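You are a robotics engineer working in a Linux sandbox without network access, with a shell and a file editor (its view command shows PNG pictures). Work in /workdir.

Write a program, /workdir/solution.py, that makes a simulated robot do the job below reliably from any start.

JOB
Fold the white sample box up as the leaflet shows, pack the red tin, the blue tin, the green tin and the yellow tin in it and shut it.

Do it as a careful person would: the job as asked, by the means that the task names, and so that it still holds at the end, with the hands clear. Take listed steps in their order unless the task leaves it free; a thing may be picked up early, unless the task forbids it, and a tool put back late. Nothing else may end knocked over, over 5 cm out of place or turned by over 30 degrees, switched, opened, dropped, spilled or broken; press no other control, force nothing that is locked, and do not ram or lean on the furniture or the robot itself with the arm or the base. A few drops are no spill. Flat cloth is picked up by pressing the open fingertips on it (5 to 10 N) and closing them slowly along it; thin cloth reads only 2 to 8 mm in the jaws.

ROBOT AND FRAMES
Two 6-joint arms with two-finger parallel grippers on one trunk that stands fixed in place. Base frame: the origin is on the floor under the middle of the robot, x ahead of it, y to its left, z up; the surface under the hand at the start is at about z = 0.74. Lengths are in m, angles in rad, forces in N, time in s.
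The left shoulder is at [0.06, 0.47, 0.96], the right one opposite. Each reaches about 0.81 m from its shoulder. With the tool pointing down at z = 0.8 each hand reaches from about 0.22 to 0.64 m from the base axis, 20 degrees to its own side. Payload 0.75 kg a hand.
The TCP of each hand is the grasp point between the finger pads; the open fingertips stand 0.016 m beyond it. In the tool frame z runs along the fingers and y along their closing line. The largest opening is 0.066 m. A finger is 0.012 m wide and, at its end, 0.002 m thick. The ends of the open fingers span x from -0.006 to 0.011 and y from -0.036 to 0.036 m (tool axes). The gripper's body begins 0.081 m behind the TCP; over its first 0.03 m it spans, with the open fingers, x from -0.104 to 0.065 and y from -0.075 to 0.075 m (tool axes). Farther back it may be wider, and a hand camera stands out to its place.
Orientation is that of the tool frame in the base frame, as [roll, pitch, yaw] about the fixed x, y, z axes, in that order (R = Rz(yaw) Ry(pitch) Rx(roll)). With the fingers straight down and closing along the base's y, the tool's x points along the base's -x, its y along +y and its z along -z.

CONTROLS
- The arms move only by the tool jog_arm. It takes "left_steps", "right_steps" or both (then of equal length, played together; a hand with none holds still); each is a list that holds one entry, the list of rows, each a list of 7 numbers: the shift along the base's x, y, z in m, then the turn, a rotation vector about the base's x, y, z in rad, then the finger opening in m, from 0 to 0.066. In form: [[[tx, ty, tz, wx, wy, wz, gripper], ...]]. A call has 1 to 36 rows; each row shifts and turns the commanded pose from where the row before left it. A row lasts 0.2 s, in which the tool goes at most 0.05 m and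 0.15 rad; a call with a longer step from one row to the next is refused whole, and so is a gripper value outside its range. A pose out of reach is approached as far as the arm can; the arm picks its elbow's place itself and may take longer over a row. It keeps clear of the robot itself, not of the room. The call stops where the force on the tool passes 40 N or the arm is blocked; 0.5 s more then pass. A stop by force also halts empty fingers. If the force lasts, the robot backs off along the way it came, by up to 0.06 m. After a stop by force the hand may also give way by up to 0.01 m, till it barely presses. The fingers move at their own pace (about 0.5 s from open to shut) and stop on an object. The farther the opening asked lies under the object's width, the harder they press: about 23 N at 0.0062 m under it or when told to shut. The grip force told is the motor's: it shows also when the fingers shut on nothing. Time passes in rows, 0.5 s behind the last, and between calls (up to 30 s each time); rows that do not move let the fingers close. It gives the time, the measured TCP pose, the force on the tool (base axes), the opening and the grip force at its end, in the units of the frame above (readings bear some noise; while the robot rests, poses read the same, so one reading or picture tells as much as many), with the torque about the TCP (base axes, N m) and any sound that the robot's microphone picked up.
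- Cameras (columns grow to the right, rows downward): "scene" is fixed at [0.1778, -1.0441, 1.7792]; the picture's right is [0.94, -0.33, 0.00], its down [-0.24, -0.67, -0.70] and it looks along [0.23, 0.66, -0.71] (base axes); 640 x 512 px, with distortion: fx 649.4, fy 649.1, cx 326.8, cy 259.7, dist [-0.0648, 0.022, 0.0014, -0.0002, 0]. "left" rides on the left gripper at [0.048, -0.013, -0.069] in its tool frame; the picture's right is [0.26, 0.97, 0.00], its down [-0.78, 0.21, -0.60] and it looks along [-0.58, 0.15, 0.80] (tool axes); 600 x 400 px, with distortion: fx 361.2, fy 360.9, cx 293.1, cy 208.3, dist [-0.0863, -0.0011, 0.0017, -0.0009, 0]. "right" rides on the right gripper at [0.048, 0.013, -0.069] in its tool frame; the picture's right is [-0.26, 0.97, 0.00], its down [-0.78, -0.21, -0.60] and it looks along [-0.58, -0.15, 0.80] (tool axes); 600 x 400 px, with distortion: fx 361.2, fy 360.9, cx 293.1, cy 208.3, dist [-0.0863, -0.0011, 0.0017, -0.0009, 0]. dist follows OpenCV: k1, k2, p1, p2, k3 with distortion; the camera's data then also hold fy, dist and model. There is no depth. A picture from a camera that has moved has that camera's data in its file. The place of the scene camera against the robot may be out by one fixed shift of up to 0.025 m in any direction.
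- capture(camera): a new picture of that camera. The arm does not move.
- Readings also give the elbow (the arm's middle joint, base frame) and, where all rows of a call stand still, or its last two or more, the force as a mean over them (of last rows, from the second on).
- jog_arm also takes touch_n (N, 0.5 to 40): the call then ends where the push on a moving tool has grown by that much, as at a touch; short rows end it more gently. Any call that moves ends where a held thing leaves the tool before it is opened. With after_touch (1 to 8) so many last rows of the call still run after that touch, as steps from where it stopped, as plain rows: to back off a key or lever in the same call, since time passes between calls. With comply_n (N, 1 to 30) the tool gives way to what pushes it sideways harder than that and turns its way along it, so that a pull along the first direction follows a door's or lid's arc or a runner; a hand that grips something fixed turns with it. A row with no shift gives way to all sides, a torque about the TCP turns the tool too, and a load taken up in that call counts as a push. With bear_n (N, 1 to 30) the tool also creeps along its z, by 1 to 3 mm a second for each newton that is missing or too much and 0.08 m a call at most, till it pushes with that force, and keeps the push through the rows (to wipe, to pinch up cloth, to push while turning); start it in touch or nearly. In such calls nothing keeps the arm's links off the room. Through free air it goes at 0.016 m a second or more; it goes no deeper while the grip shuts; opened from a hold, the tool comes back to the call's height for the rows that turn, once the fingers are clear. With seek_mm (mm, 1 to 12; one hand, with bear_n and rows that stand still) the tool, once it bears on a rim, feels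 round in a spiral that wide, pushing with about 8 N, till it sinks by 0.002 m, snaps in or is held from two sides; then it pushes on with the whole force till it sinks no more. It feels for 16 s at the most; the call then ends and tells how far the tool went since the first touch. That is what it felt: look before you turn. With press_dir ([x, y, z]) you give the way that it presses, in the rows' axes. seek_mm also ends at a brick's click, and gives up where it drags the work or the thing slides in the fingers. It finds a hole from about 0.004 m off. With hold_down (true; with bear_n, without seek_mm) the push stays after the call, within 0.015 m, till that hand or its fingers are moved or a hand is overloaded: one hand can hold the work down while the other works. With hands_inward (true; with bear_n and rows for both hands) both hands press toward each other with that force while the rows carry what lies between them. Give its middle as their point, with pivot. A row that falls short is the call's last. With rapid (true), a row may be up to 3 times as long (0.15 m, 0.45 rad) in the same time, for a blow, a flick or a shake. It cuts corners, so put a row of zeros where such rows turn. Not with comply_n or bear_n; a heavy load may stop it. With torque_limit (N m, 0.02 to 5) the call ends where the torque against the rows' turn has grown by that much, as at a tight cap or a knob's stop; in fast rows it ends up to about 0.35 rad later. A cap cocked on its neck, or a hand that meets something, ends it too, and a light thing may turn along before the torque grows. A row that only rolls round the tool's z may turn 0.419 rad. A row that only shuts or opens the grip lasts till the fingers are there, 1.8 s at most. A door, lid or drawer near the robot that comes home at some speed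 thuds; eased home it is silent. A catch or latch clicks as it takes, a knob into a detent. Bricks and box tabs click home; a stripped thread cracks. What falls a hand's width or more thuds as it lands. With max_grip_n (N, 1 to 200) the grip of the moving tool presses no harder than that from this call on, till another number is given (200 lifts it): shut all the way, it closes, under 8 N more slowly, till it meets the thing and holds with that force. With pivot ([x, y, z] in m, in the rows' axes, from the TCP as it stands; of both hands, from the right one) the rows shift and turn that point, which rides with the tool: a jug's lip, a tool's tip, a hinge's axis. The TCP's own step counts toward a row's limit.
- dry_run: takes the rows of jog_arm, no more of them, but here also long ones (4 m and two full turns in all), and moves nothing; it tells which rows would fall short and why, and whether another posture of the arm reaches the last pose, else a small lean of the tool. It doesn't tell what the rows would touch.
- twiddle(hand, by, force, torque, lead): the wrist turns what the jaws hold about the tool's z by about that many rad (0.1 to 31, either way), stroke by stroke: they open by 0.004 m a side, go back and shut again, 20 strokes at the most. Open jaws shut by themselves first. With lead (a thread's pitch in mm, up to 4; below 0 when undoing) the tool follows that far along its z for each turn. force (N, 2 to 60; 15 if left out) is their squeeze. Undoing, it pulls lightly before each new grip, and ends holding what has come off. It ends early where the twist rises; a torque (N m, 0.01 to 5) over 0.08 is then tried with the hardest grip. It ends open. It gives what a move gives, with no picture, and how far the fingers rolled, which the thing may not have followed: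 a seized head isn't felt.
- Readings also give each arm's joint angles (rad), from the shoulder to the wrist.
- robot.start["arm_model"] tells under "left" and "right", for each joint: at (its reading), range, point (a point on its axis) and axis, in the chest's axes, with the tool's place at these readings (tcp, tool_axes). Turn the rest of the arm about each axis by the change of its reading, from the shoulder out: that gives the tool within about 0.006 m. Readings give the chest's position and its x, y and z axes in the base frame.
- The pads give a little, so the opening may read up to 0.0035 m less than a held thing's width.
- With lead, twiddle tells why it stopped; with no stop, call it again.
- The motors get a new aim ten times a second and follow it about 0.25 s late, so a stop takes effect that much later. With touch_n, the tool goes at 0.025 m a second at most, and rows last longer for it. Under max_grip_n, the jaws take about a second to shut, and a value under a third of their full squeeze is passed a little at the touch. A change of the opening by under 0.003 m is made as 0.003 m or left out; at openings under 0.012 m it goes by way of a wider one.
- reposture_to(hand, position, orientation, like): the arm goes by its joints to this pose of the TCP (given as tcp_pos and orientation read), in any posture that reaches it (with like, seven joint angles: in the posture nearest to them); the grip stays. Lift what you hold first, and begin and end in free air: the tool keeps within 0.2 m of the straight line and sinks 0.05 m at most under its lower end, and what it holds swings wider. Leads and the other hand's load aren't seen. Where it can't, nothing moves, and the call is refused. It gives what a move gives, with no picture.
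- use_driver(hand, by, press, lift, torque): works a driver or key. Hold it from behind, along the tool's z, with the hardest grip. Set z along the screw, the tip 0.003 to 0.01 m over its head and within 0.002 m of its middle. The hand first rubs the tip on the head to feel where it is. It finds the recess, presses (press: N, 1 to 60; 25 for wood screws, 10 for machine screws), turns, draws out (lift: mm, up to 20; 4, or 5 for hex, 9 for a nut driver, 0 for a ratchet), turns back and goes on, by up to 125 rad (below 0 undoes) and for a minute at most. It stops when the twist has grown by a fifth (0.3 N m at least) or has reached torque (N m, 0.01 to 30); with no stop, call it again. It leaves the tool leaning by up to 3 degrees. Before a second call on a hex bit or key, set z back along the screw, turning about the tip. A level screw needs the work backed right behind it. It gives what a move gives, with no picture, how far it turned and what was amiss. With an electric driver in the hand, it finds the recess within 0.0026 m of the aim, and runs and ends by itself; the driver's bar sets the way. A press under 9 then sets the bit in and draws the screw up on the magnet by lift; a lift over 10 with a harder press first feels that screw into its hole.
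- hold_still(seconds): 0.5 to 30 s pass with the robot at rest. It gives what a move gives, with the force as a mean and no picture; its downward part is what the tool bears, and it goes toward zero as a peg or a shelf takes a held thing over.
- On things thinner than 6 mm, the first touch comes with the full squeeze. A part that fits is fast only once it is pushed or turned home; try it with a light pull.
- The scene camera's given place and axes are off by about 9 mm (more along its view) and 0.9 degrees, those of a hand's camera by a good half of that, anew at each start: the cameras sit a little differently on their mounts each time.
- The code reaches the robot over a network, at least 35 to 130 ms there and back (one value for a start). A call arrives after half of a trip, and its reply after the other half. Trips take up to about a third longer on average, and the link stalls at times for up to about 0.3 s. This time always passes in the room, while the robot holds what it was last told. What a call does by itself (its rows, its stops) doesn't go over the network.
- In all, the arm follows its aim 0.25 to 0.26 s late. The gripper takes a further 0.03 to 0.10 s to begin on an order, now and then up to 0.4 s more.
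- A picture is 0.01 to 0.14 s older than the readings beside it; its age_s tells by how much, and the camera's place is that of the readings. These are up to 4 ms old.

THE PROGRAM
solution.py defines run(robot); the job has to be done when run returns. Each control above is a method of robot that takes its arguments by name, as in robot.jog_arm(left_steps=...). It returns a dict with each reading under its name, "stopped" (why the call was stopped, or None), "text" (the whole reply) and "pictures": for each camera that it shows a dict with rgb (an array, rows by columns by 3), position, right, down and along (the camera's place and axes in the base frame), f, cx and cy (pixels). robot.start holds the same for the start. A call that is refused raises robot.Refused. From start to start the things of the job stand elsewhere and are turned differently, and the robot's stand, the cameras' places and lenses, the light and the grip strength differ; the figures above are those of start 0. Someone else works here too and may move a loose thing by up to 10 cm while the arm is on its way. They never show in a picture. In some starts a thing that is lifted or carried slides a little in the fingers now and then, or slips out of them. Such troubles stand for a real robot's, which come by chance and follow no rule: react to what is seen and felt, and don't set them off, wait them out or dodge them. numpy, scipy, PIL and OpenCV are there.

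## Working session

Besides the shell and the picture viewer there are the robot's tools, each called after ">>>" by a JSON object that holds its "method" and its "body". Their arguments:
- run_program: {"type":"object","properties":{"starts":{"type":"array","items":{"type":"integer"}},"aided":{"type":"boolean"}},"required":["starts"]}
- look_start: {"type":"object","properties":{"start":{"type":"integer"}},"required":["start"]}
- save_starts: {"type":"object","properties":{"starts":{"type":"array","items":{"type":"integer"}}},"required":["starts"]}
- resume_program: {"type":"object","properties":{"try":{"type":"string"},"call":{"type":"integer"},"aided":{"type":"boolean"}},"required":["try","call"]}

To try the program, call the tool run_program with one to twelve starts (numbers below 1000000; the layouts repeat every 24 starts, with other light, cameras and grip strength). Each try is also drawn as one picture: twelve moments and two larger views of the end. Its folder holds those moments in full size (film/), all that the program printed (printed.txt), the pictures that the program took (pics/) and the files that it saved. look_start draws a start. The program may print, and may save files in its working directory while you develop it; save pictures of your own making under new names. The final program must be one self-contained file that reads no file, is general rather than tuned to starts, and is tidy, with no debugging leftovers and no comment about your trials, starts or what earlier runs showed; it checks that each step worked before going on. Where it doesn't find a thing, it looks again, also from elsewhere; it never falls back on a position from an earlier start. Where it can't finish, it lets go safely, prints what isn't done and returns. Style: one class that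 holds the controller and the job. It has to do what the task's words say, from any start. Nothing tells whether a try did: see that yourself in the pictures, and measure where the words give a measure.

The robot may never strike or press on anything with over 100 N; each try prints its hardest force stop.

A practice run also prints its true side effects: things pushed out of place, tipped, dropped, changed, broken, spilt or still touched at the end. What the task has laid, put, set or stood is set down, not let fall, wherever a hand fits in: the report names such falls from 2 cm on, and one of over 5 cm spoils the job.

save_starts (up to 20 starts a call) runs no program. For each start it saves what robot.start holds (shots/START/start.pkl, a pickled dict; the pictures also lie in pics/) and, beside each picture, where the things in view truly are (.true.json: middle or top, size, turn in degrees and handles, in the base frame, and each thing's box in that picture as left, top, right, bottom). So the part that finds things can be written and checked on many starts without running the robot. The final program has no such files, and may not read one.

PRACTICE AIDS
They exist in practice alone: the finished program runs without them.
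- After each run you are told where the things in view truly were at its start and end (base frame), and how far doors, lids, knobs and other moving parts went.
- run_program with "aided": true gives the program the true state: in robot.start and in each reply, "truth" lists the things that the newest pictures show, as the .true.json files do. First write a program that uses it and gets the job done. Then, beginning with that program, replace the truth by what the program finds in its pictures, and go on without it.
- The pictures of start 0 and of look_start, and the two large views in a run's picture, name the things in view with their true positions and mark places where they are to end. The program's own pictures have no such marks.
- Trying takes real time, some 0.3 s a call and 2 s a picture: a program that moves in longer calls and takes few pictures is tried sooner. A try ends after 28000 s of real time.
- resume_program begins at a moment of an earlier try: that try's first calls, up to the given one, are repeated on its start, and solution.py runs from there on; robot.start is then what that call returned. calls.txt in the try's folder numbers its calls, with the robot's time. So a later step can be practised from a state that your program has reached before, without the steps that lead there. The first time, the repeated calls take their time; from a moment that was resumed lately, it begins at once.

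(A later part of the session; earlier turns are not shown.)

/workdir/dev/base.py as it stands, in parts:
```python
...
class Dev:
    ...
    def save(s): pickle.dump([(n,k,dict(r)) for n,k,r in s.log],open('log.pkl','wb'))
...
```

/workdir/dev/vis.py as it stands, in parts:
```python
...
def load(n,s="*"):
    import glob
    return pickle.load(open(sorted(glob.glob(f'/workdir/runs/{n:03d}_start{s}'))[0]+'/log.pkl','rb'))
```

```bash
cd /workdir && cat dev/devtail.py && sed -n 1,330p dev/core.py
```

```text
import sys, pickle, copy, time, traceback, base64, zlib
np.set_printoptions(suppress=True, linewidth=200, precision=4)
def rd(v,n=0): 
    a=np.round(np.asarray(v,float),n); return (a.astype(int) if n==0 else a).tolist()
T0=time.time(); MAXSTOP=4; LIMIT=4200; SPLIT=0; HALT=False; CHEAT=False; VIEWS=1
NOSTATE=('robot','log','states','names','parents','creases','outlines','carries','edge_point','edge_out','edge_panel','edge_crease','card_point','card_panel','notes')
TN={'left side':'side left','right side':'side right','left front ear':'front ear left','right front ear':'front ear right','left back ear':'back ear left','right back ear':'back ear right','front wall':'front','wall top':'rim','inner wall':'inner','back wall':'back','lid':'lid','left lid wing':'wing left','right lid wing':'wing right','tuck flap':'flap','lid flap':'flap'}
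SHORT={'side left':'sL','side right':'sR','front ear left':'feL','front ear right':'feR','back ear left':'beL','back ear right':'beR','wing left':'wL','wing right':'wR'}
class Dev(BoxPacker):
    def __init__(s,robot):
        s.log={}; s.states={}; s.n=0; s.notes=[]; s.tr={}
        if STATE:
            st=pickle.loads(zlib.decompress(base64.b64decode(STATE)))
            class R: start=st['reading']
            super().__init__(R); s.robot=robot; s.__dict__.update(st)
            if 'left_tcp_pos' in robot.start:
                d=max(np.abs(np.array(robot.start[h+'_tcp_pos'])-s.reading[h+'_tcp_pos']).max() for h in HANDS)
                if d>0.0005: print('resume differs',d)
                s.reading=robot.start
        else: super().__init__(robot)
        s.log[s.n]=('start',{},dict(robot.start,pictures={})); s.eat(robot.start)
    def eat(s,r):
        for t in r.get('truth',[]): s.tr[t['name'].replace('white sample box ','')]=dict(t,n=s.n)
    def keep(s):
        st={k:v for k,v in s.__dict__.items() if k not in NOSTATE}
        st['reading']={k:v for k,v in s.reading.items() if k not in('pictures','arm_model','text')}
        s.states[s.n]=copy.deepcopy(st)
    def mark(s,name):
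        s.keep(); print(f'== {name} @{s.n} t={s.reading["time_s"]:.0f}')
    def note(s,*a): s.notes.append(f'{s.n}: '+' '.join(map(str,a)))
    def call(s,name,**k):
        if time.time()-T0>LIMIT: raise SystemError('real time')
        r=super().call(name,**k); s.n+=1; s.log[s.n]=(name,k,dict(r,pictures={c:dict(p,rgb=None) for c,p in r.get('pictures',{}).items()})); s.eat(r); s.keep()
        if name!='capture': s.note(*[f"{h[0]}{rd(s.inbox(s.tip(h)[0]))} e{rd((s.tip(h)[0]-s.tip(h,s.goal[h])[0])@s.box_axes*1000)} g{r[h+'_grip_width']*1000:.0f} F{np.linalg.norm(r[h+'_wrist_force']):.0f}" for h in HANDS if h+'_steps' in k],s.truth(),'<'+[f.name for f in traceback.extract_stack() if f.name not in('call','drive','move','press','play','work','perform')][-1])
        for key in r:
            if 'reach' in key: s.note(key[:23],r[key]); s.reaches=getattr(s,'reaches',0)+1; s.reaches<3 and print(s.n,key[:23],r[key])
        if r['stopped']:
            (s.note if 'held thing' in r['stopped'] and not s.carrying else print)(s.n,'STOP',r['stopped'][11:60])
            s.stops=getattr(s,'stops',0)+('held thing' not in r['stopped'])
            if s.stops>MAXSTOP: raise SystemError('stops')
            if HALT and 'held thing' not in r['stopped']: raise SystemError('stop')
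        for key in r:
            if 'sound' in key or 'heard' in key: print(s.n,key,r[key])
        return r
    def off(s):
        t=copy.copy(s); t.use_truth(); dp=(s.box_place-t.box_place)[:2]*1000; dy=np.degrees(s.box_yaw()-t.box_yaw())
        e={k:(s.angle(k),t.angle(k)) for k in s.names[1:]}; e['inner']=tuple(np.add(e['inner'],e.pop('rim'))+e['front']); e['lid']=tuple(np.add(e['lid'],e['back']))
        return f"d{rd(dp)} {dy:.1f} "+' '.join(f"{'*'*(k in s.touched)}{SHORT.get(k,k)}={a:.0f}/{b:.0f}" for k,(a,b) in e.items() if abs(a-b)>3), np.abs(dp).max()>6 or abs(dy)>2 or any(abs(a-b)>12 for a,b in e.values())
    def refit(s,views,touched,far,trust=5):
        sh,ag=r=super().refit(views,touched,far,trust); s.note('refit',len(views),'far'*far,[t for t in touched if t not in s.touched] or '',f"{ag.sum():.0f}/{sh.sum()}",s.off()[0] if s.tr else ''); return r
    def recognise(s,views):
        r=super().recognise(views)
        if r and s.tr and s.off()[1]:
            print(s.n,'PERC',s.off()[0])
            if CHEAT: s.use_truth()
        if not s.tr: s.note('seen',r,rd(s.box_place*1000),rd(np.degrees(s.box_yaw())),' '.join(f"{SHORT.get(k,k)}={s.angle(k):.0f}" for k in s.names if abs(s.angle(k))>2.5))
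        return r
    def look(s,hand,*a,**k):
        s.acted=s.n
        try: super().look(hand,*a,**k)
        except Unfinished as e:
            if not CHEAT or isinstance(e,Stopped): raise
            print(s.n,'PERC unrecognised'); s.use_truth(); s.touched=()
    def snap(s,hand):
        v=super().snap(hand); s.note('snap',hand,'touched',s.touched); return v
    def work(s,hand,poses,*a,**k):
        if not SPLIT:
            for i in range(10,len(poses)-1):
                if poses[i] is poses[i-10] and poses[i+1] is not poses[i]: super().work(hand,poses[:i-3],*a,**k); return super().work(hand,poses[i:],*a,**k)
            return super().work(hand,poses,*a,**k)
        for i in range(0,len(poses),SPLIT): r=super().work(hand,poses[i:i+SPLIT],*a,**k)
        return r
    def choose(s,hand,wishes,path,moving=None,*a,**k):
        try: return super().choose(hand,wishes,path,moving,*a,**k)
        except Unfinished:
            o=OTHER[hand]
            for A in(wishes[0],wishes[0]*[-1,-1,1]):
                T=[]
                for p in path(A):
                    grip=p[2]; q=s.joints_for(hand,*p[:2]); T.append([*np.degrees(np.minimum(q-JOINT_LOW,JOINT_HIGH-q)),1000*s.room_gap(s.hand_points(p[:2],grip)[1]),1000*s.hand_distance(s.card_points(moving),p[:2],grip)[1],1000*s.arm_gap({hand:q,o:s.joints(o)},{hand:grip,o:s.grip[o]})])
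                print('  why (joints, room, card, arm):',rd(np.min(T,0)),'at',rd(np.argmin(T,0)))
            raise
    def find_cloth(s,views):
        c,a=super().find_cloth(views); s.note('cloth',len(c),(a<0.004).sum(),rd(a.min()*1000) if len(a) else '',rd(c[a.argmin()]*1000) if len(a) else ''); return c,a
    def sight_tins(s,v):
        r=super().sight_tins(v); s.note('tins',[(c,rd((s.tins[c]-s.tr[c+' tin']['centre'][:2])*1000)) for c in r if r[c][0]>ROUND and c+' tin' in s.tr]); return r
    def let_go(s):
        print(s.n,'LETGO',sys.exc_info()[1],[f.name for f in traceback.extract_tb(sys.exc_info()[2])][2:-1]); super().let_go()
    def scene(s): s.call('capture',camera='scene')
    def inbox(s,p): return (p-s.box_place)@s.box_axes*1000+[0,0,1.5]
    def truth(s):
        b=s.tr.get('white sample box')
        if not b: return ''
        return f"box {rd(np.array(b['centre'])*1000)} y{b['yaw']:.0f} t{b['tilt']:.0f} "+' '.join(f"{SHORT.get(TN.get(k,k),TN.get(k,k))}{'' if t['n']==s.n else '?'}={t['now']:.0f}" for k,t in s.tr.items() if 'now' in t and abs(t['now'])>=1)
    def tell(s,name='',*hands):
        print(s.n,name,*[f"{h[0]}{rd(s.inbox(s.tip(h)[0]),1)} e{rd((s.tip(h)[0]-s.tip(h,s.goal[h])[0])@s.box_axes*1000,1)}" for h in hands],s.truth())
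    def use_truth(s):
        for k,t in s.tr.items():
            if k in TN and t['n']>=getattr(s,'acted',0): s.expect({TN[k]:t['now']})
        p,y=s.true_pose(); d,dy,c=getattr(s,'gauge',(np.array([.0028,-.0023,0]),-0.006,np.array([.433,.072,0])))
        s.box_place=c+s.turn(Z*dy)@(p-c)+d; s.box_place[2]=TABLE+CARD/2; s.box_axes=s.turn(Z*(y+dy))
    def true_pose(s):
        b=s.tr['white sample box']; P=[(np.zeros(3),b['centre'])]+[(s.creases[s.names.index(TN[k])][0],t['pivot']) for k,t in s.tr.items() if k in('left side','right side','front wall','back wall') and t['n']==b['n']]
        a,w=np.array(P).transpose(1,0,2); a0,w0=a-a.mean(0),w-w.mean(0); y0=np.radians(b['yaw'])
        y=np.arctan2((a0[:,0]*w0[:,1]-a0[:,1]*w0[:,0]).sum()+0.003*np.sin(y0),(a0*w0)[:,:2].sum()+0.003*np.cos(y0))
        return w.mean(0)-s.turn(Z*y)@a.mean(0),y
    def fit_arms(s,*a):
        r=super().fit_arms(*a); s.note('fit',rd(np.array(r)*100)); return r
    def calibrate(s,views):
        r=super().calibrate(views); s.note('calib',r,len(views))
        if s.tr: p,y=s.true_pose(); s.gauge=(s.box_place-p,s.box_yaw()-y,p); s.note('gauge',s.gauge)
        for h in HANDS: s.note(h,rd(np.degrees(s.calibration[h][:6]),1),rd(s.calibration[h][6:]*1000,1))
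        return r
    def save(s):
        pickle.dump(s.log,open('log.pkl','wb')); pickle.dump(s.states,open('states.pkl','wb')); open('notes.txt','w').write('\n'.join(s.notes)+'\n')
def job(s,first=0,last=99):
    for i,step in enumerate(s.steps()):
        if first<=i<=last:
            s.keep(); name=getattr(step,'__name__',None) or step.func.__name__+str(step.args); s.note('STEP',i,name,round(time.time()-T0),round(time.process_time())); s.marks=getattr(s,'marks','')+f' {i}@{s.n}'
            s.do(step)
        if i>=last: break
def run(robot):
    s=Dev(robot)
    try: exp(s)
    except Exception: print('\n'.join(l for l in traceback.format_exc().split('\n') if not l.startswith('    ')).replace('\n  File "solution.py", line','')[-300:])
    finally: print(getattr(s,'marks','')); s.tell(); s.mark('end'); s.save()
"""Folds the white sample box, packs the four tins in it and shuts it."""
import contextlib
import functools
import itertools
import re

import cv2
import numpy as np
from scipy.optimize import least_squares
from scipy.spatial.transform import Rotation

HANDS = ("left", "right")
OTHER = {"left": "right", "right": "left"}
SIDE = {"left": 1, "right": -1}
X, Y, Z = np.eye(3)
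TABLE = 0.74
OPEN = 0.066
ROW = 0.2
HOLD = 15  # N with which a hand holds the box down
BENCH = (0.392, -0.005)  # where both hands reach every part of the box

# The arm: links, joint ranges, the hand camera's mount and the middle of the fingertips (tool axes).
SHOULDER = {hand: np.array([0.06, 0.47 * SIDE[hand], 0.96]) for hand in HANDS}
UPPER_ARM = np.array([0.05955, 0.0, 0.3])
FOREARM = 0.3
WRIST_TO_TCP = 0.19974
JOINT_LOW = np.array([-3.0, -1.7, 0.27, -2.9, 0.25, -3.0])
JOINT_HIGH = np.array([3.0, 1.21, 3.0, 2.9, 2.17, 3.0])
BENT = 0.6  # the elbow's angle from which the arm is well clear of its full stretch
SOFTNESS = np.array([0.37, 0.31, 0.16, 0.7, 0.7, 0.5])  # degrees per N m
CAMERA_PLACE = {hand: np.array([0.0477, -0.0126 * SIDE[hand], -0.0692]) for hand in HANDS}
CAMERA_TURN = {"left": np.radians([-31.15, -23.98, 72.48]), "right": np.radians([-25.67, -33.36, 100.85])}
TIP = np.array([0.004, 0.0, 0.0151])
CORNER = 0.0047
# The hand's body as blocks (middle, half size) from the fingertips: rail, camera bar and wrist.
BODY = np.array([[[-0.002, 0, -0.105], [0.018, 0.072, 0.017]],
                 [[-0.025, 0, -0.122], [0.087, 0.024, 0.03]],
                 [[-0.004, 0, -0.185], [0.033, 0.036, 0.065]]])
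# Spread of an arm's unknowns: joint zeros, its foot's shift and lean, its camera's shift and turn.
ARM_SPREAD = np.r_[[0.03] * 6, [0.005] * 3, [0.004] * 2, [0.006] * 3, [0.008] * 3]

# The blank in mm, as it lies flat: x runs to its right side, y to the lid. Each panel has a parent,
# a point on its crease, the crease's axis and the right half (or right one of a pair) of its outline.
CARD = 0.003
BLANK = (
    ("floor", None, (0, 0), (1, 0), [(91.5, -81.5), (91.5, 81.5)]),
    ("side*", "floor", (91.5, 0), (0, -1), [(91.5, -78.3), (130.8, -78.3), (130.8, 78.3), (91.5, 78.3)]),
    ("front ear*", "side*", (0, -78.3), (-1, 0),
     [(94.7, -127.5), (118.6, -127.5), (128.9, -108.5), (128.9, -78.3), (94.7, -78.3)]),
    ("back ear*", "side*", (0, 78.3), (1, 0), [(94.5, 78.3), (128.5, 78.3), (128.5, 104), (118.4, 124), (94.5, 124)]),
    ("front", "floor", (0, -81.5), (-1, 0), [(91.5, -120.5), (91.5, -81.5)]),
    ("rim", "front", (0, -120.5), (-1, 0), [(87.3, -127.5), (87.3, -120.5)]),
    ("inner", "rim", (0, -127.5), (-1, 0), [(85, -163), (87.3, -127.5)]),
    ("back", "floor", (0, 81.5), (1, 0), [(91.5, 81.5), (91.5, 120.5)]),
    ("lid", "back", (0, 120.5), (1, 0), [(87.2, 120.5), (87.2, 271), (80, 274)]),
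    ("wing*", "lid", (87.2, 0), (0, -1),
     [(87.2, 126), (94.5, 128.2), (101.5, 134), (109, 144), (117.3, 160), (117.3, 253), (87.2, 265)]),
    ("flap", "lid", (0, 274), (1, 0), [(80, 274), (71, 300.5)]),
)
TAB = [(33, -163), (34, -166), (65, -166), (66, -163)]
SLOT = [(32, -72.5), (68, -72.5), (68, -76.5), (32, -76.5)]
FRONT = ("front", "rim", "inner")
LOCKED = ({"front": 89, "rim": 82, "inner": 97}
          | {f"{name} {which}": 90 for name in ("side", "front ear") for which in HANDS})
# Stages of rolling the front: its three angles, and the backing fingertip's height and distance from it in mm.
ROLL = ((85, 42, 8, 30, 4), (86, 60, 10, 26, 3), (86, 78, 12, 22, 2), (86, 95, 14, 20, 2), (87, 97, 28, 18, 1),
        (88, 96, 42, 17, 1))
CLOSE_ROLL = ((84, 10, 70, 26, 2), (87, 12, 90, 26, 1), *3 * [(89, 15, 108, 25, 0)], *4 * [(90, 20, 120, 23, 0)],
              *4 * [(90, 40, 115, 20, 0)], *10 * [(90, 65, 108, 18, 0)])
# Its last stages, with the fingers straight down: their height and opening in mm, and their push in N.
ROLL_END = ((15, 26, 4), *8 * [(5.5, 26, 3)], (5.5, 26, 0), *2 * [(6, 21, -1)], *2 * [(7, 17, -2)], (7, 13, -2),
            (7, 10, 0))
# Creases that are searched for together in the pictures: least and greatest angle and step in degrees.
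CREASE_SEARCHES = (*({f"side {which}": (-4, 130, 2)} for which in HANDS),
                   *({f"{end} ear {which}": (-80, 130, 2)} for end in ("front", "back") for which in HANDS),
                   {"front": (0, 96, 3), "rim": (2, 82, 20), "inner": (-10, 98, 4)},
                   {"back": (0, 93, 3), "lid": (-6, 102, 1.5)},
                   *({name: (-80, 140, 2)} for name in ("wing left", "wing right", "flap")))

# Each tin's hue, the hue's reach, its least saturation and its place in the box in mm.
TINS = {"red": (0, 16, 0.42, (-40, 31)), "blue": (222, 22, 0.5, (40, 31)),
        "green": (138, 28, 0.35, (-40, -25)), "yellow": (45, 12, 0.6, (40, -25))}
ROUND, IN_PART = 0.8, 0.45  # share of its circle that a tin fills when it shows whole, and in part
TIN_LID, TIN_GRIP, CARRY = TABLE + 0.018, TABLE + 0.0095, TABLE + 0.056


class Unfinished(Exception):
    """A step could not be done."""


class Stopped(Unfinished):
    """The robot stopped a move."""


class Hemmed(Unfinished):
    """A hand has no room for a move."""


class BoxPacker:
    """The controller and the job."""

    def __init__(self, robot):
        self.robot = robot
        self.reading = robot.start
        self.calibration = {hand: np.zeros(len(ARM_SPREAD)) for hand in HANDS}
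        self.aim = {hand: self.joints(hand) for hand in HANDS}
        self.goal = {hand: self.joints(hand) for hand in HANDS}
        self.way = {hand: np.ones(6) for hand in HANDS}
        self.remainder = {hand: np.zeros(6) for hand in HANDS}
        self.astray, self.touched = (), ()
        self.carrying, self.clicks = False, 0
        self.tins, self.bench = {}, np.array(BENCH)
        self.grip = {hand: OPEN for hand in HANDS}
        self.force = {hand: np.zeros(3) for hand in HANDS}
        self.effort = dict.fromkeys(HANDS, 1.0)
        self.leaflet_foot = 0.6
        self.build_blank()
        self.box_place = np.array([0.0, 0.0, TABLE + CARD / 2])
        self.box_axes = np.eye(3)
        self.fold = np.zeros(len(self.names))

    # ------------------------------------------------------------------ kinematics

    @staticmethod
    def turn(vector):
        """Matrix of a rotation vector."""
        x, y, z = vector
        angle = np.sqrt(x * x + y * y + z * z) + 1e-12
        cross = np.array([[0, -z, y], [z, 0, -x], [-y, x, 0]]) / angle
        return np.eye(3) + np.sin(angle) * cross + (1 - np.cos(angle)) * cross @ cross

    @staticmethod
    def turn_vector(matrix):
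        return Rotation.from_matrix(matrix).as_rotvec()

    @staticmethod
    def unit(vector):
        return np.asarray(vector, float) / (np.linalg.norm(vector, axis=-1, keepdims=True) + 1e-12)

    def pointing(self, azimuth, tilt, roll=0.0):
        """Tool axes with the fingers tilted from straight down toward an azimuth (degrees)."""
        azimuth, tilt, roll = np.radians([azimuth, tilt, roll])
        return self.turn(Z * azimuth) @ self.turn(Y * (np.pi - tilt)) @ self.turn(Z * roll)

    def tool_axes(self, along, closing):
        """Tool axes with the fingers along one way and closing as nearly as can be along another."""
        across = self.unit(np.cross(closing, along))
        return np.column_stack([across, np.cross(self.unit(along), across), self.unit(along)])

    def links(self, hand, q):
        """Elbow, wrist, TCP, tool axes and joint axes for the joint angles q."""
        frames = [np.eye(3)]
        for axis, angle in zip((Z, Y, Y, Z, Y, Z), q):
            frames.append(frames[-1] @ self.turn(axis * angle))
        elbow = SHOULDER[hand] + frames[2] @ UPPER_ARM
        wrist = elbow + frames[3][:, 2] * FOREARM
        axes = np.array([frame[:, column] for frame, column in zip(frames, (2, 1, 1, 2, 1, 2))])
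        return elbow, wrist, wrist + frames[6][:, 2] * WRIST_TO_TCP, frames[6], axes

    def solve(self, hand, tcp, axes):
        """Joint angles for a TCP pose; out of reach, the elbow's angle lies under its range."""
        wrist = tcp - WRIST_TO_TCP * axes[:, 2] - SHOULDER[hand]
        upper, crank = np.linalg.norm(UPPER_ARM), np.arctan2(UPPER_ARM[0], UPPER_ARM[2])
        cosine = (wrist @ wrist - upper ** 2 - FOREARM ** 2) / (2 * upper * FOREARM)
        bend = np.arccos(np.clip(cosine, -1, 1))
        waist = np.arctan2(wrist[1], wrist[0])
        shoulder = (np.arctan2(np.hypot(*wrist[:2]), wrist[2]) - crank
                    - np.arctan2(FOREARM * np.sin(bend), upper + FOREARM * np.cos(bend)))
        rest = (self.turn(Z * waist) @ self.turn(Y * (shoulder + bend + crank))).T @ axes
        return np.array([waist, shoulder, bend + crank - max(cosine - 1, 0), np.arctan2(rest[1, 2], rest[0, 2]),
                         np.arccos(np.clip(rest[2, 2], -1, 1)), np.arctan2(rest[2, 1], -rest[2, 0])])

    def joints(self, hand):
        """Joint angles as read; the TCP reading tells them more finely than the encoders do."""
        axes = Rotation.from_euler("xyz", self.reading[hand + "_orientation"]).as_matrix()
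        return self.solve(hand, np.array(self.reading[hand + "_tcp_pos"]), axes)

    def tip(self, hand, q=None, calibration=None):
        """True place and axes of the fingertips for read joint angles."""
        c = self.calibration[hand] if calibration is None else calibration
        _, _, tcp, axes, _ = self.links(hand, (self.joints(hand) if q is None else q) + c[:6])
        lean = self.turn([c[9], c[10], 0])
        return SHOULDER[hand] + c[6:9] + lean @ (tcp + axes @ TIP - SHOULDER[hand]), lean @ axes

    def joints_for(self, hand, place, axes):
        """The joint readings at which the fingertips truly have this pose."""
        c = self.calibration[hand]
        back = self.turn([c[9], c[10], 0]).T
        tcp = SHOULDER[hand] + back @ (place - axes @ TIP - SHOULDER[hand] - c[6:9])
        return self.solve(hand, tcp, back @ axes) - c[:6]

    def camera(self, hand, q=None, calibration=None):
        """True place and axes (right, down, along) of a hand's camera."""
        c = self.calibration[hand] if calibration is None else calibration
        place, axes = self.tip(hand, q, c)
        return (place + axes @ (CAMERA_PLACE[hand] + c[11:14] - TIP),
                axes @ self.turn(c[14:17]) @ self.turn(CAMERA_TURN[hand]))

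    @staticmethod
    def joint_room(q):
        """How far the joints are from the ends of their ranges; negative beyond them."""
        return min(np.min(q - JOINT_LOW), np.min(JOINT_HIGH - q))

    # ------------------------------------------------------------------ motion

    def call(self, name, **arguments):
        reply = getattr(self.robot, name)(**arguments)
        if "left_tcp_pos" in reply:
            self.reading = reply
        self.clicks += str(reply.get("heard")).count("click")
        return reply

    def lead(self, hand, q, way, force):
        """How far the joints' aims must lead them against weight and friction, and to bear on things."""
        elbow, wrist, tcp, axes, joint_axes = self.links(hand, q)
        shoulder = SHOULDER[hand]
        pivots = np.array([shoulder, shoulder, elbow, wrist, wrist, wrist])
        load = np.zeros(6)
        for mass, place, bearers in ((0.79, shoulder + 0.85 * (elbow - shoulder), 2),
                                     (0.73, elbow + 0.62 * (wrist - elbow), 3),
                                     (0.71, wrist + axes @ [-0.02, 0, 0.1], 6)):
            arm = place - pivots
            load[:bearers] += 9.81 * mass * (arm[:, 0] * joint_axes[:, 1] - arm[:, 1] * joint_axes[:, 0])[:bearers]
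        sag = load * [0, 0.19, 0.09, 0.7, 0.7, 0.5]
        sag -= np.cross(joint_axes, tcp + axes @ TIP - pivots) @ force * SOFTNESS
        friction = np.abs(load) * [0, 0.10, 0, 0, 0, 0] + [0.17, 0.25, 0.4, 0.15, 0.25, 0.2]
        return np.radians(way * friction - sag)

    def drive(self, tracks, rest=0, **options):
        """Plays tracks of (joint angles, opening, force), one row each, with sag and friction allowed for."""
        tracks = {hand: [(self.goal[hand], self.grip[hand], self.force[hand])] for hand in self.astray} | tracks
        count = max(len(track) for track in tracks.values()) + rest
        aims = [{} for _ in range(count)]
        for hand, track in tracks.items():
            extreme = self.goal[hand]
            for aim, (q, grip, force) in zip(aims, track + track[-1:] * count):
                change = (q - extreme) * self.way[hand]
                self.way[hand] = np.where(change < -0.0012, -self.way[hand], self.way[hand])
                extreme = np.where((change > 0) | (change < -0.0012), q, extreme)
                lead = self.lead(hand, q, self.way[hand], self.effort[hand] * force)
                aim[hand] = np.clip(q + lead, JOINT_LOW - 0.05, JOINT_HIGH + 0.005), grip
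            self.goal[hand], self.grip[hand], self.force[hand] = track[-1]
        self.play(aims, options)

    def play(self, aims, options):
        """Sends the arms through their aims; goes on after a stop that only says that card left the fingers."""
        self.astray = ()
        while aims:
            rows, sent, sources = {hand: [] for hand in aims[0]}, dict(self.aim), []
            for number, aim in enumerate(aims):
                for step in self.steps_to(aim, sent)[:36 - len(sources)]:
                    for hand, q in step.items():
                        rows[hand].append(self.rounded(hand, self.row(hand, sent[hand], q)) + [float(aim[hand][1])])
                    sent.update(step)
                    sources.append(number)
            reply = self.call("jog_arm", **{hand + "_steps": [rows[hand]] for hand in rows}, **options)
            stop = reply["stopped"] or next((key for key in reply if "out of reach" in key), None)
            if not stop:
                self.aim = sent
                whole = all(np.allclose(sent[hand], q) for hand, (q, _) in aims[sources[-1]].items())
                aims = aims[sources[-1] + whole:]
                continue
            before = dict(self.aim)
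            for hand in HANDS:
                self.take_over(hand)
            row = re.search(r"in row (\d+)", reply["text"])
            if self.carrying or "held thing" not in stop or not row:
                self.astray = HANDS
                for hand in rows:
                    spared = f"({OTHER[hand]} hand)" in stop
                    self.effort[hand] *= 1 if spared else 0.85
                    if spared and self.force[hand][2] == -HOLD:
                        self.force[hand] = -HOLD * Z
                    else:
                        self.goal[hand], self.force[hand] = self.joints(hand), 0 * Z
                raise Stopped(stop)
            aims = [{hand: (before[hand], self.grip[hand]) for hand in HANDS} | aim
                    for aim in aims[sources[int(row.group(1)) - 1]:]]

    def take_over(self, hand):
        """Sets the arm's aim so that it stays where it stands, and the aim is known."""
        q = np.clip(self.joints(hand), JOINT_LOW, JOINT_HIGH)
        self.aim[hand] = q + self.lead(hand, q, 0, 0 * Z)
        _, _, tcp, axes, _ = self.links(hand, self.aim[hand])
        try:
            self.call("reposture_to", hand=hand, position=tcp.tolist(), like=self.reading[hand + "_joint angles"],
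                      orientation=Rotation.from_matrix(axes).as_euler("xyz").tolist())
        except self.robot.Refused:
            self.aim[hand] = q

    def steps_to(self, aim, start):
        """The way to an aim in as few equal steps as the rows' limits allow."""
        for parts in itertools.count(1):
            steps = [{hand: start[hand] + (q - start[hand]) * k / parts for hand, (q, _) in aim.items()}
                     for k in range(parts + 1)]
            rows = [self.row(hand, a[hand], b[hand]) for a, b in zip(steps, steps[1:]) for hand in aim]
            if np.all(np.linalg.norm(np.reshape(rows, (-1, 2, 3)), axis=2) < [0.049, 0.148]):
                return steps[1:]

    def row(self, hand, start, end):
        (here, here_axes), (there, there_axes) = (self.links(hand, q)[2:4] for q in (start, end))
        return np.r_[there - here, self.turn_vector(there_axes @ here_axes.T)]

    def rounded(self, hand, row):
        """A row as finely as the robot takes it; what is rounded off is added to the next one."""
        exact = row + self.remainder[hand]
        self.remainder[hand] = exact - exact.round(4)
        return exact.round(4).tolist()

    def line(self, hand, poses, step):
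        """Track along straight lines through poses of (place, axes[, opening[, force]])."""
        last, track = (*self.tip(hand, self.goal[hand]), self.grip[hand], self.force[hand]), []
        for pose in poses:
            pose = tuple(pose) + last[len(pose):]
            shift, twist, push = pose[0] - last[0], self.turn_vector(pose[1] @ last[1].T), pose[3] - last[3]
            count = int(np.max(np.linalg.norm([shift, twist, push], axis=1) / [step, min(20 * step, 0.13), 6])) + 1
            for share in np.arange(1, count + 1) / count:
                q = self.joints_for(hand, last[0] + share * shift, self.turn(share * twist) @ last[1])
                track.append((q, pose[2], last[3] + share * push))
            last = pose
        return track

    def move(self, hand, *poses, step=0.006, **options):
        """Moves the fingertips in straight lines; step is the way per row."""
        self.drive({hand: self.line(hand, poses, step)}, **options)

    def press(self, hand, force):
        """Changes the force with which a hand bears on what it touches."""
        self.move(hand, (*self.tip(hand, self.goal[hand]), self.grip[hand], force))
```

```bash
cd /workdir && ls runs | tail -20; ls runs/081_start26 runs/081_start26/pics runs/081_start26/film; cat runs/081_start26/printed.txt | head -60; cat runs/081_start26/calls.txt | head -80; ls shots; grep -n "def find_cloth" -A32 dev/see.py
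```

```text
078_start105
078_start106
078_start108
078_start109
078_start96
078_start97
078_start99
079_start107
079_start110
079_start111
079_start112
079_start113
079_start114
079_start115
079_start116
079_start117
079_start118
079_start119
080_start26
081_start26
runs/081_start26:
calls.txt
film
film.png
log.pkl
notes.txt
pics
printed.txt
solution.py
states.pkl

runs/081_start26/film:
00_0s.png
01_19s.png
02_29s.png
03_49s.png
04_62s.png
05_78s.png
06_91s.png
07_113s.png
08_128s.png
09_144s.png
10_154s.png
11_170s.png

runs/081_start26/pics:
000_left.json
000_left.png
000_right.json
000_right.png
000_scene.json
000_scene.png
007_left.json
007_left.png
010_left.json
010_left.png
012_left.json
012_left.png
015_left.json
015_left.png
017_left.json
017_left.png
020_left.json
020_left.png
022_left.json
022_left.png
027_right.json
027_right.png
030_right.json
030_right.png
032_right.json
032_right.png
035_right.json
035_right.png
037_right.json
037_right.png
040_right.json
040_right.png
044_right.json
044_right.png
049_left.json
049_left.png
051_left.json
051_left.png
054_left.json
054_left.png
058_left.json
058_left.png
070_left.json
070_left.png
072_left.json
072_left.png
075_left.json
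075_left.png
077_left.json
077_left.png
38 snap -10 20
40 snap -90 45
  why (joints, room, card, arm): [146, -7, -66, 138, 21, 69, 48, 131, 339] at [0, 0, 0, 0, 0, 0, 0, 0, 0]
  why (joints, room, card, arm): [155, -21, -68, 79, 20, 97, -105, 49, 369] at [0, 0, 0, 0, 0, 0, 0, 0, 0]
hemmed -130 60
42 snap -60 65
real 99.3259916305542
== before @42 t=113
53  box [411, -9, 743] y-3 t1 inner?=1 wL=1 back=-1 beR=1 sR=2
real 436.3467974662781
55 snap -10 20
57 snap -90 45
  why (joints, room, card, arm): [148, -7, -31, 138, 20, 68, 47, 133, 330] at [0, 0, 0, 0, 0, 0, 0, 0, 0]
  why (joints, room, card, arm): [158, -23, -36, 80, 17, 99, -103, 52, 376] at [0, 0, 0, 0, 0, 0, 0, 0, 0]
hemmed -130 60
59 snap -60 65
real 450.3559510707855
 0@0 1@31
59  box [411, -9, 743] y-3 t1 inner?=1 wL=1 back=-1 beR=1 sR=2
== end @59 t=170
1 0.9 s reposture_to
2 1.7 s reposture_to
3 3.8 s jog_arm
4 7.5 s jog_arm
5 10.4 s jog_arm
6 10.5 s capture
7 18.7 s jog_arm
8 18.9 s capture
9 22.0 s jog_arm
10 22.1 s capture
11 28.9 s jog_arm
12 29.0 s capture
13 32.2 s jog_arm
14 32.3 s capture
15 39.9 s jog_arm
16 40.0 s capture
17 42.7 s jog_arm
18 42.9 s capture
19 48.8 s jog_arm
20 57.0 s jog_arm
21 57.1 s capture
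22 62.3 s jog_arm
23 62.4 s capture
24 65.6 s jog_arm
25 65.7 s capture
26 68.6 s jog_arm
27 68.8 s capture
28 73.3 s jog_arm
29 73.4 s capture
30 78.2 s jog_arm
31 78.3 s capture
32 90.6 s jog_arm
33 91.9 s jog_arm
34 92.0 s capture
35 94.5 s jog_arm
36 102.5 s jog_arm
37 103.5 s jog_arm
38 103.6 s capture
39 107.6 s jog_arm
40 107.7 s capture
41 113.0 s jog_arm
42 113.2 s capture
43 121.1 s jog_arm
44 122.1 s jog_arm
45 122.3 s capture
46 128.5 s jog_arm
47 132.2 s jog_arm
48 136.4 s jog_arm
49 144.3 s jog_arm
50 147.4 s jog_arm
51 151.3 s jog_arm
52 154.4 s jog_arm
53 154.6 s capture
54 161.2 s jog_arm
55 161.3 s capture
56 165.9 s jog_arm
57 166.0 s capture
58 169.8 s jog_arm
59 169.9 s capture
0
1
10
11
12
13
14
15
16
17
18
19
2
20
21
22
23
3
4
5
6
7
8
9
378:    def find_cloth(self, views):
379-        """Places beyond the blank that all views show blue, and how far each lies from the blank."""
380-        xs, ys = np.meshgrid(np.arange(0.45, 0.8, 0.004), np.arange(-0.15, 0.25, 0.004))
381-        places = np.stack([xs, ys, np.full_like(xs, TABLE + CARD)], -1)
382-        blue, seen = np.zeros((2, *xs.shape))
383-        for view in views:
384-            colours = self.pick(cv2.GaussianBlur(view["colour"], (0, 0), 1.3), self.project(view, places))
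385-            lit = colours.max(2) > 0.3
386-            blue += lit & (colours[..., 2] > 1.4 * colours[..., 0])
387-            seen += lit
388-        places = places[(blue > 1) & (blue > 0.75 * seen)]
389-        flat = self.in_box(places) / 1000
390-        return places, np.min([self.outside(panel, flat) for panel in range(len(self.names))], axis=0)
391-
392-    # ------------------------------------------------------------------ calibration
393-
394-    def fit_mount(self, hand, views):
395-        """Finds the camera's place on the hand from the outline of the open fingers."""
396-        shade = np.max([view["rgb"].max(2) for view in views], axis=0).astype(np.float32)
397-        shade = cv2.GaussianBlur(shade / np.percentile(shade, 80), (0, 0), 0.7)
398-        points, along = [], []
399-        for side in (1, -1):
400-            y = views[0]["opening"] / 2 - 0.0002
401-            for start, way, lengths, sense in (([0.0087, y + 0.003, TIP[2]], [0.195, 0.454, -1], (0.002, 0.022), 1),
402-                                               ([-0.0008, y, TIP[2]], [-0.377, 0.107, -1], (0.002, 0.022), -1),
403-                                               ([-0.0008, y, TIP[2]], X, (0.002, 0.0075), 1)):
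404-                for length in np.linspace(*lengths, 8):
405-                    points.append((start + length * np.array(way)) * [1, side, 1])
406-                    along.append(np.array(way) * [1, side, 1] * side * sense)
407-        points, along = np.array(points), np.array(along)
408-        lens = dict(views[0], pose=(CAMERA_PLACE[hand], self.turn(CAMERA_TURN[hand])))
409-
410-        def outline(shift):
```

View /workdir/runs/081_start26/film.png

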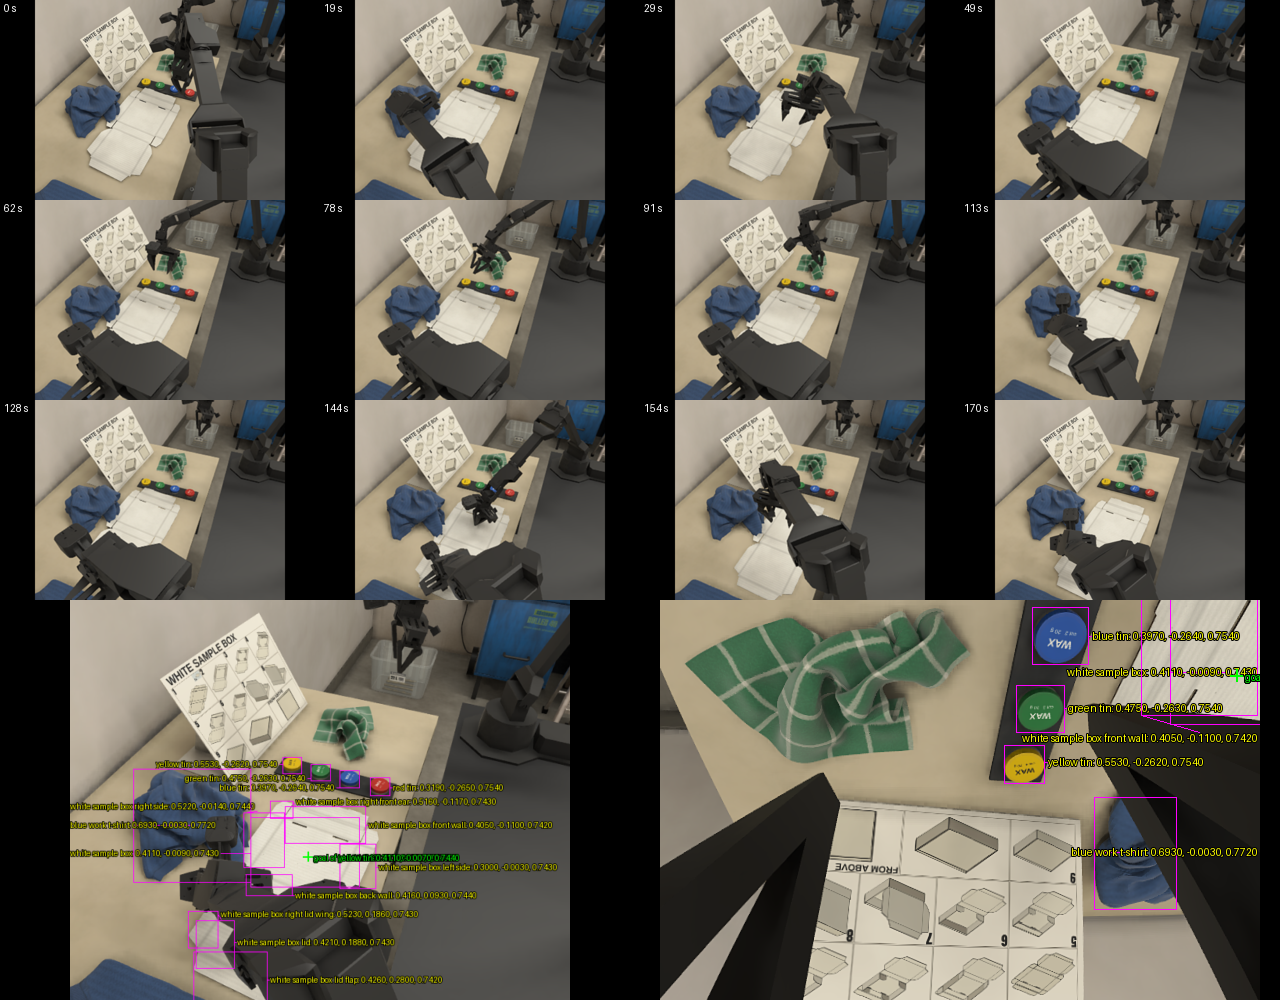

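```bash
cd /workdir && ls shots/2 shots/2/pics; python3 - <<'E'
import json,glob
for f in sorted(glob.glob('shots/2/pics/*.true.json'))[:1]+sorted(glob.glob('shots/2/pics/*scene*.true.json')):
    d=json.load(open(f))
    print(f)
    for t in (d if isinstance(d,list) else d.get('things',d)):
        print({k:v for k,v in t.items() if k in('name','centre','top','size','yaw','tilt','now')})
E
```

```text
shots/2:
pics
start.pkl

shots/2/pics:
000_left.json
000_left.png
000_left.true.json
000_right.json
000_right.png
000_right.true.json
000_scene.json
000_scene.png
000_scene.true.json
shots/2/pics/000_left.true.json
{'name': 'white sample box', 'centre': [0.471, -0.059, 0.745], 'size': [0.183, 0.163, 0.003], 'yaw': -4.0, 'tilt': 2}
{'name': 'red tin', 'centre': [0.319, -0.265, 0.754], 'size': [0.048, 0.048, 0.017], 'yaw': -101.0, 'tilt': 0}
{'name': 'white sample box inside', 'top': [0.471, -0.057, 0.747], 'size': [0.156, 0.126], 'yaw': -4.0}
{'name': 'blue tin', 'centre': [0.397, -0.264, 0.754], 'size': [0.048, 0.048, 0.017], 'yaw': -92.0, 'tilt': 0}
{'name': 'green tin', 'centre': [0.475, -0.263, 0.754], 'size': [0.048, 0.048, 0.017], 'yaw': -83.0, 'tilt': 0}
{'name': 'yellow tin', 'centre': [0.553, -0.262, 0.754], 'size': [0.048, 0.048, 0.017], 'yaw': -74.0, 'tilt': 0}
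{'name': 'white sample box left back ear', 'centre': [0.368, 0.05, 0.743], 'now': -0.0}
{'name': 'white sample box left side', 'centre': [0.36, -0.051, 0.742], 'now': 0.0}
{'name': 'white sample box back wall', 'centre': [0.479, 0.042, 0.746], 'now': -0.6}
{'name': 'white sample box left lid wing', 'centre': [0.385, 0.148, 0.742], 'now': 0.1}
{'name': 'white sample box lid', 'centre': [0.486, 0.138, 0.745], 'now': 0.0}
{'name': 'white sample box left front ear', 'centre': [0.353, -0.153, 0.742], 'now': 0.6}
{'name': 'tin carrier', 'centre': [0.436, -0.264, 0.743], 'size': [0.07, 0.31, 0.006], 'yaw': -89.0, 'tilt': 0}
{'name': 'green cloth', 'centre': [0.46, -0.464, 0.758]}
{'name': 'white sample box front wall', 'centre': [0.464, -0.16, 0.745], 'now': 0.8}
{'name': 'white sample box wall top', 'centre': [0.462, -0.183, 0.746], 'now': 0.4}
shots/2/pics/000_scene.true.json
{'name': 'white sample box', 'centre': [0.471, -0.059, 0.745], 'size': [0.183, 0.163, 0.003], 'yaw': -4.0, 'tilt': 2}
{'name': 'red tin', 'centre': [0.319, -0.265, 0.754], 'size': [0.048, 0.048, 0.017], 'yaw': -101.0, 'tilt': 0}
{'name': 'white sample box inside', 'top': [0.471, -0.057, 0.747], 'size': [0.156, 0.126], 'yaw': -4.0}
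{'name': 'blue tin', 'centre': [0.397, -0.264, 0.754], 'size': [0.048, 0.048, 0.017], 'yaw': -92.0, 'tilt': 0}
{'name': 'green tin', 'centre': [0.475, -0.263, 0.754], 'size': [0.048, 0.048, 0.017], 'yaw': -83.0, 'tilt': 0}
{'name': 'yellow tin', 'centre': [0.553, -0.262, 0.754], 'size': [0.048, 0.048, 0.017], 'yaw': -74.0, 'tilt': 0}
{'name': 'white sample box left back ear', 'centre': [0.368, 0.05, 0.743], 'now': -0.0}
{'name': 'white sample box left side', 'centre': [0.36, -0.051, 0.742], 'now': 0.0}
{'name': 'white sample box back wall', 'centre': [0.479, 0.042, 0.746], 'now': -0.6}
{'name': 'white sample box left lid wing', 'centre': [0.385, 0.148, 0.742], 'now': 0.1}
{'name': 'white sample box lid', 'centre': [0.486, 0.138, 0.745], 'now': 0.0}
{'name': 'white sample box left front ear', 'centre': [0.353, -0.153, 0.742], 'now': 0.6}
{'name': 'tin carrier', 'centre': [0.436, -0.264, 0.743], 'size': [0.07, 0.31, 0.006], 'yaw': -89.0, 'tilt': 0}
{'name': 'green cloth', 'centre': [0.46, -0.464, 0.758]}
{'name': 'white sample box front wall', 'centre': [0.464, -0.16, 0.745], 'now': 0.8}
{'name': 'white sample box wall top', 'centre': [0.462, -0.183, 0.746], 'now': 0.4}
```

```bash
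cd /workdir && python3 - <<'E'
from PIL import Image
P='runs/081_start26/pics/'
ims=[Image.open(P+f'{n:03d}_left.png') for n in (49,51,54,70,72,75,77,58)]
W=Image.new('RGB',(1200,1600))
for i,im in enumerate(ims): W.paste(im,((i%2)*600,(i//2)*400))
W.save('v/a.png')
E
```

```text
(no output)
```

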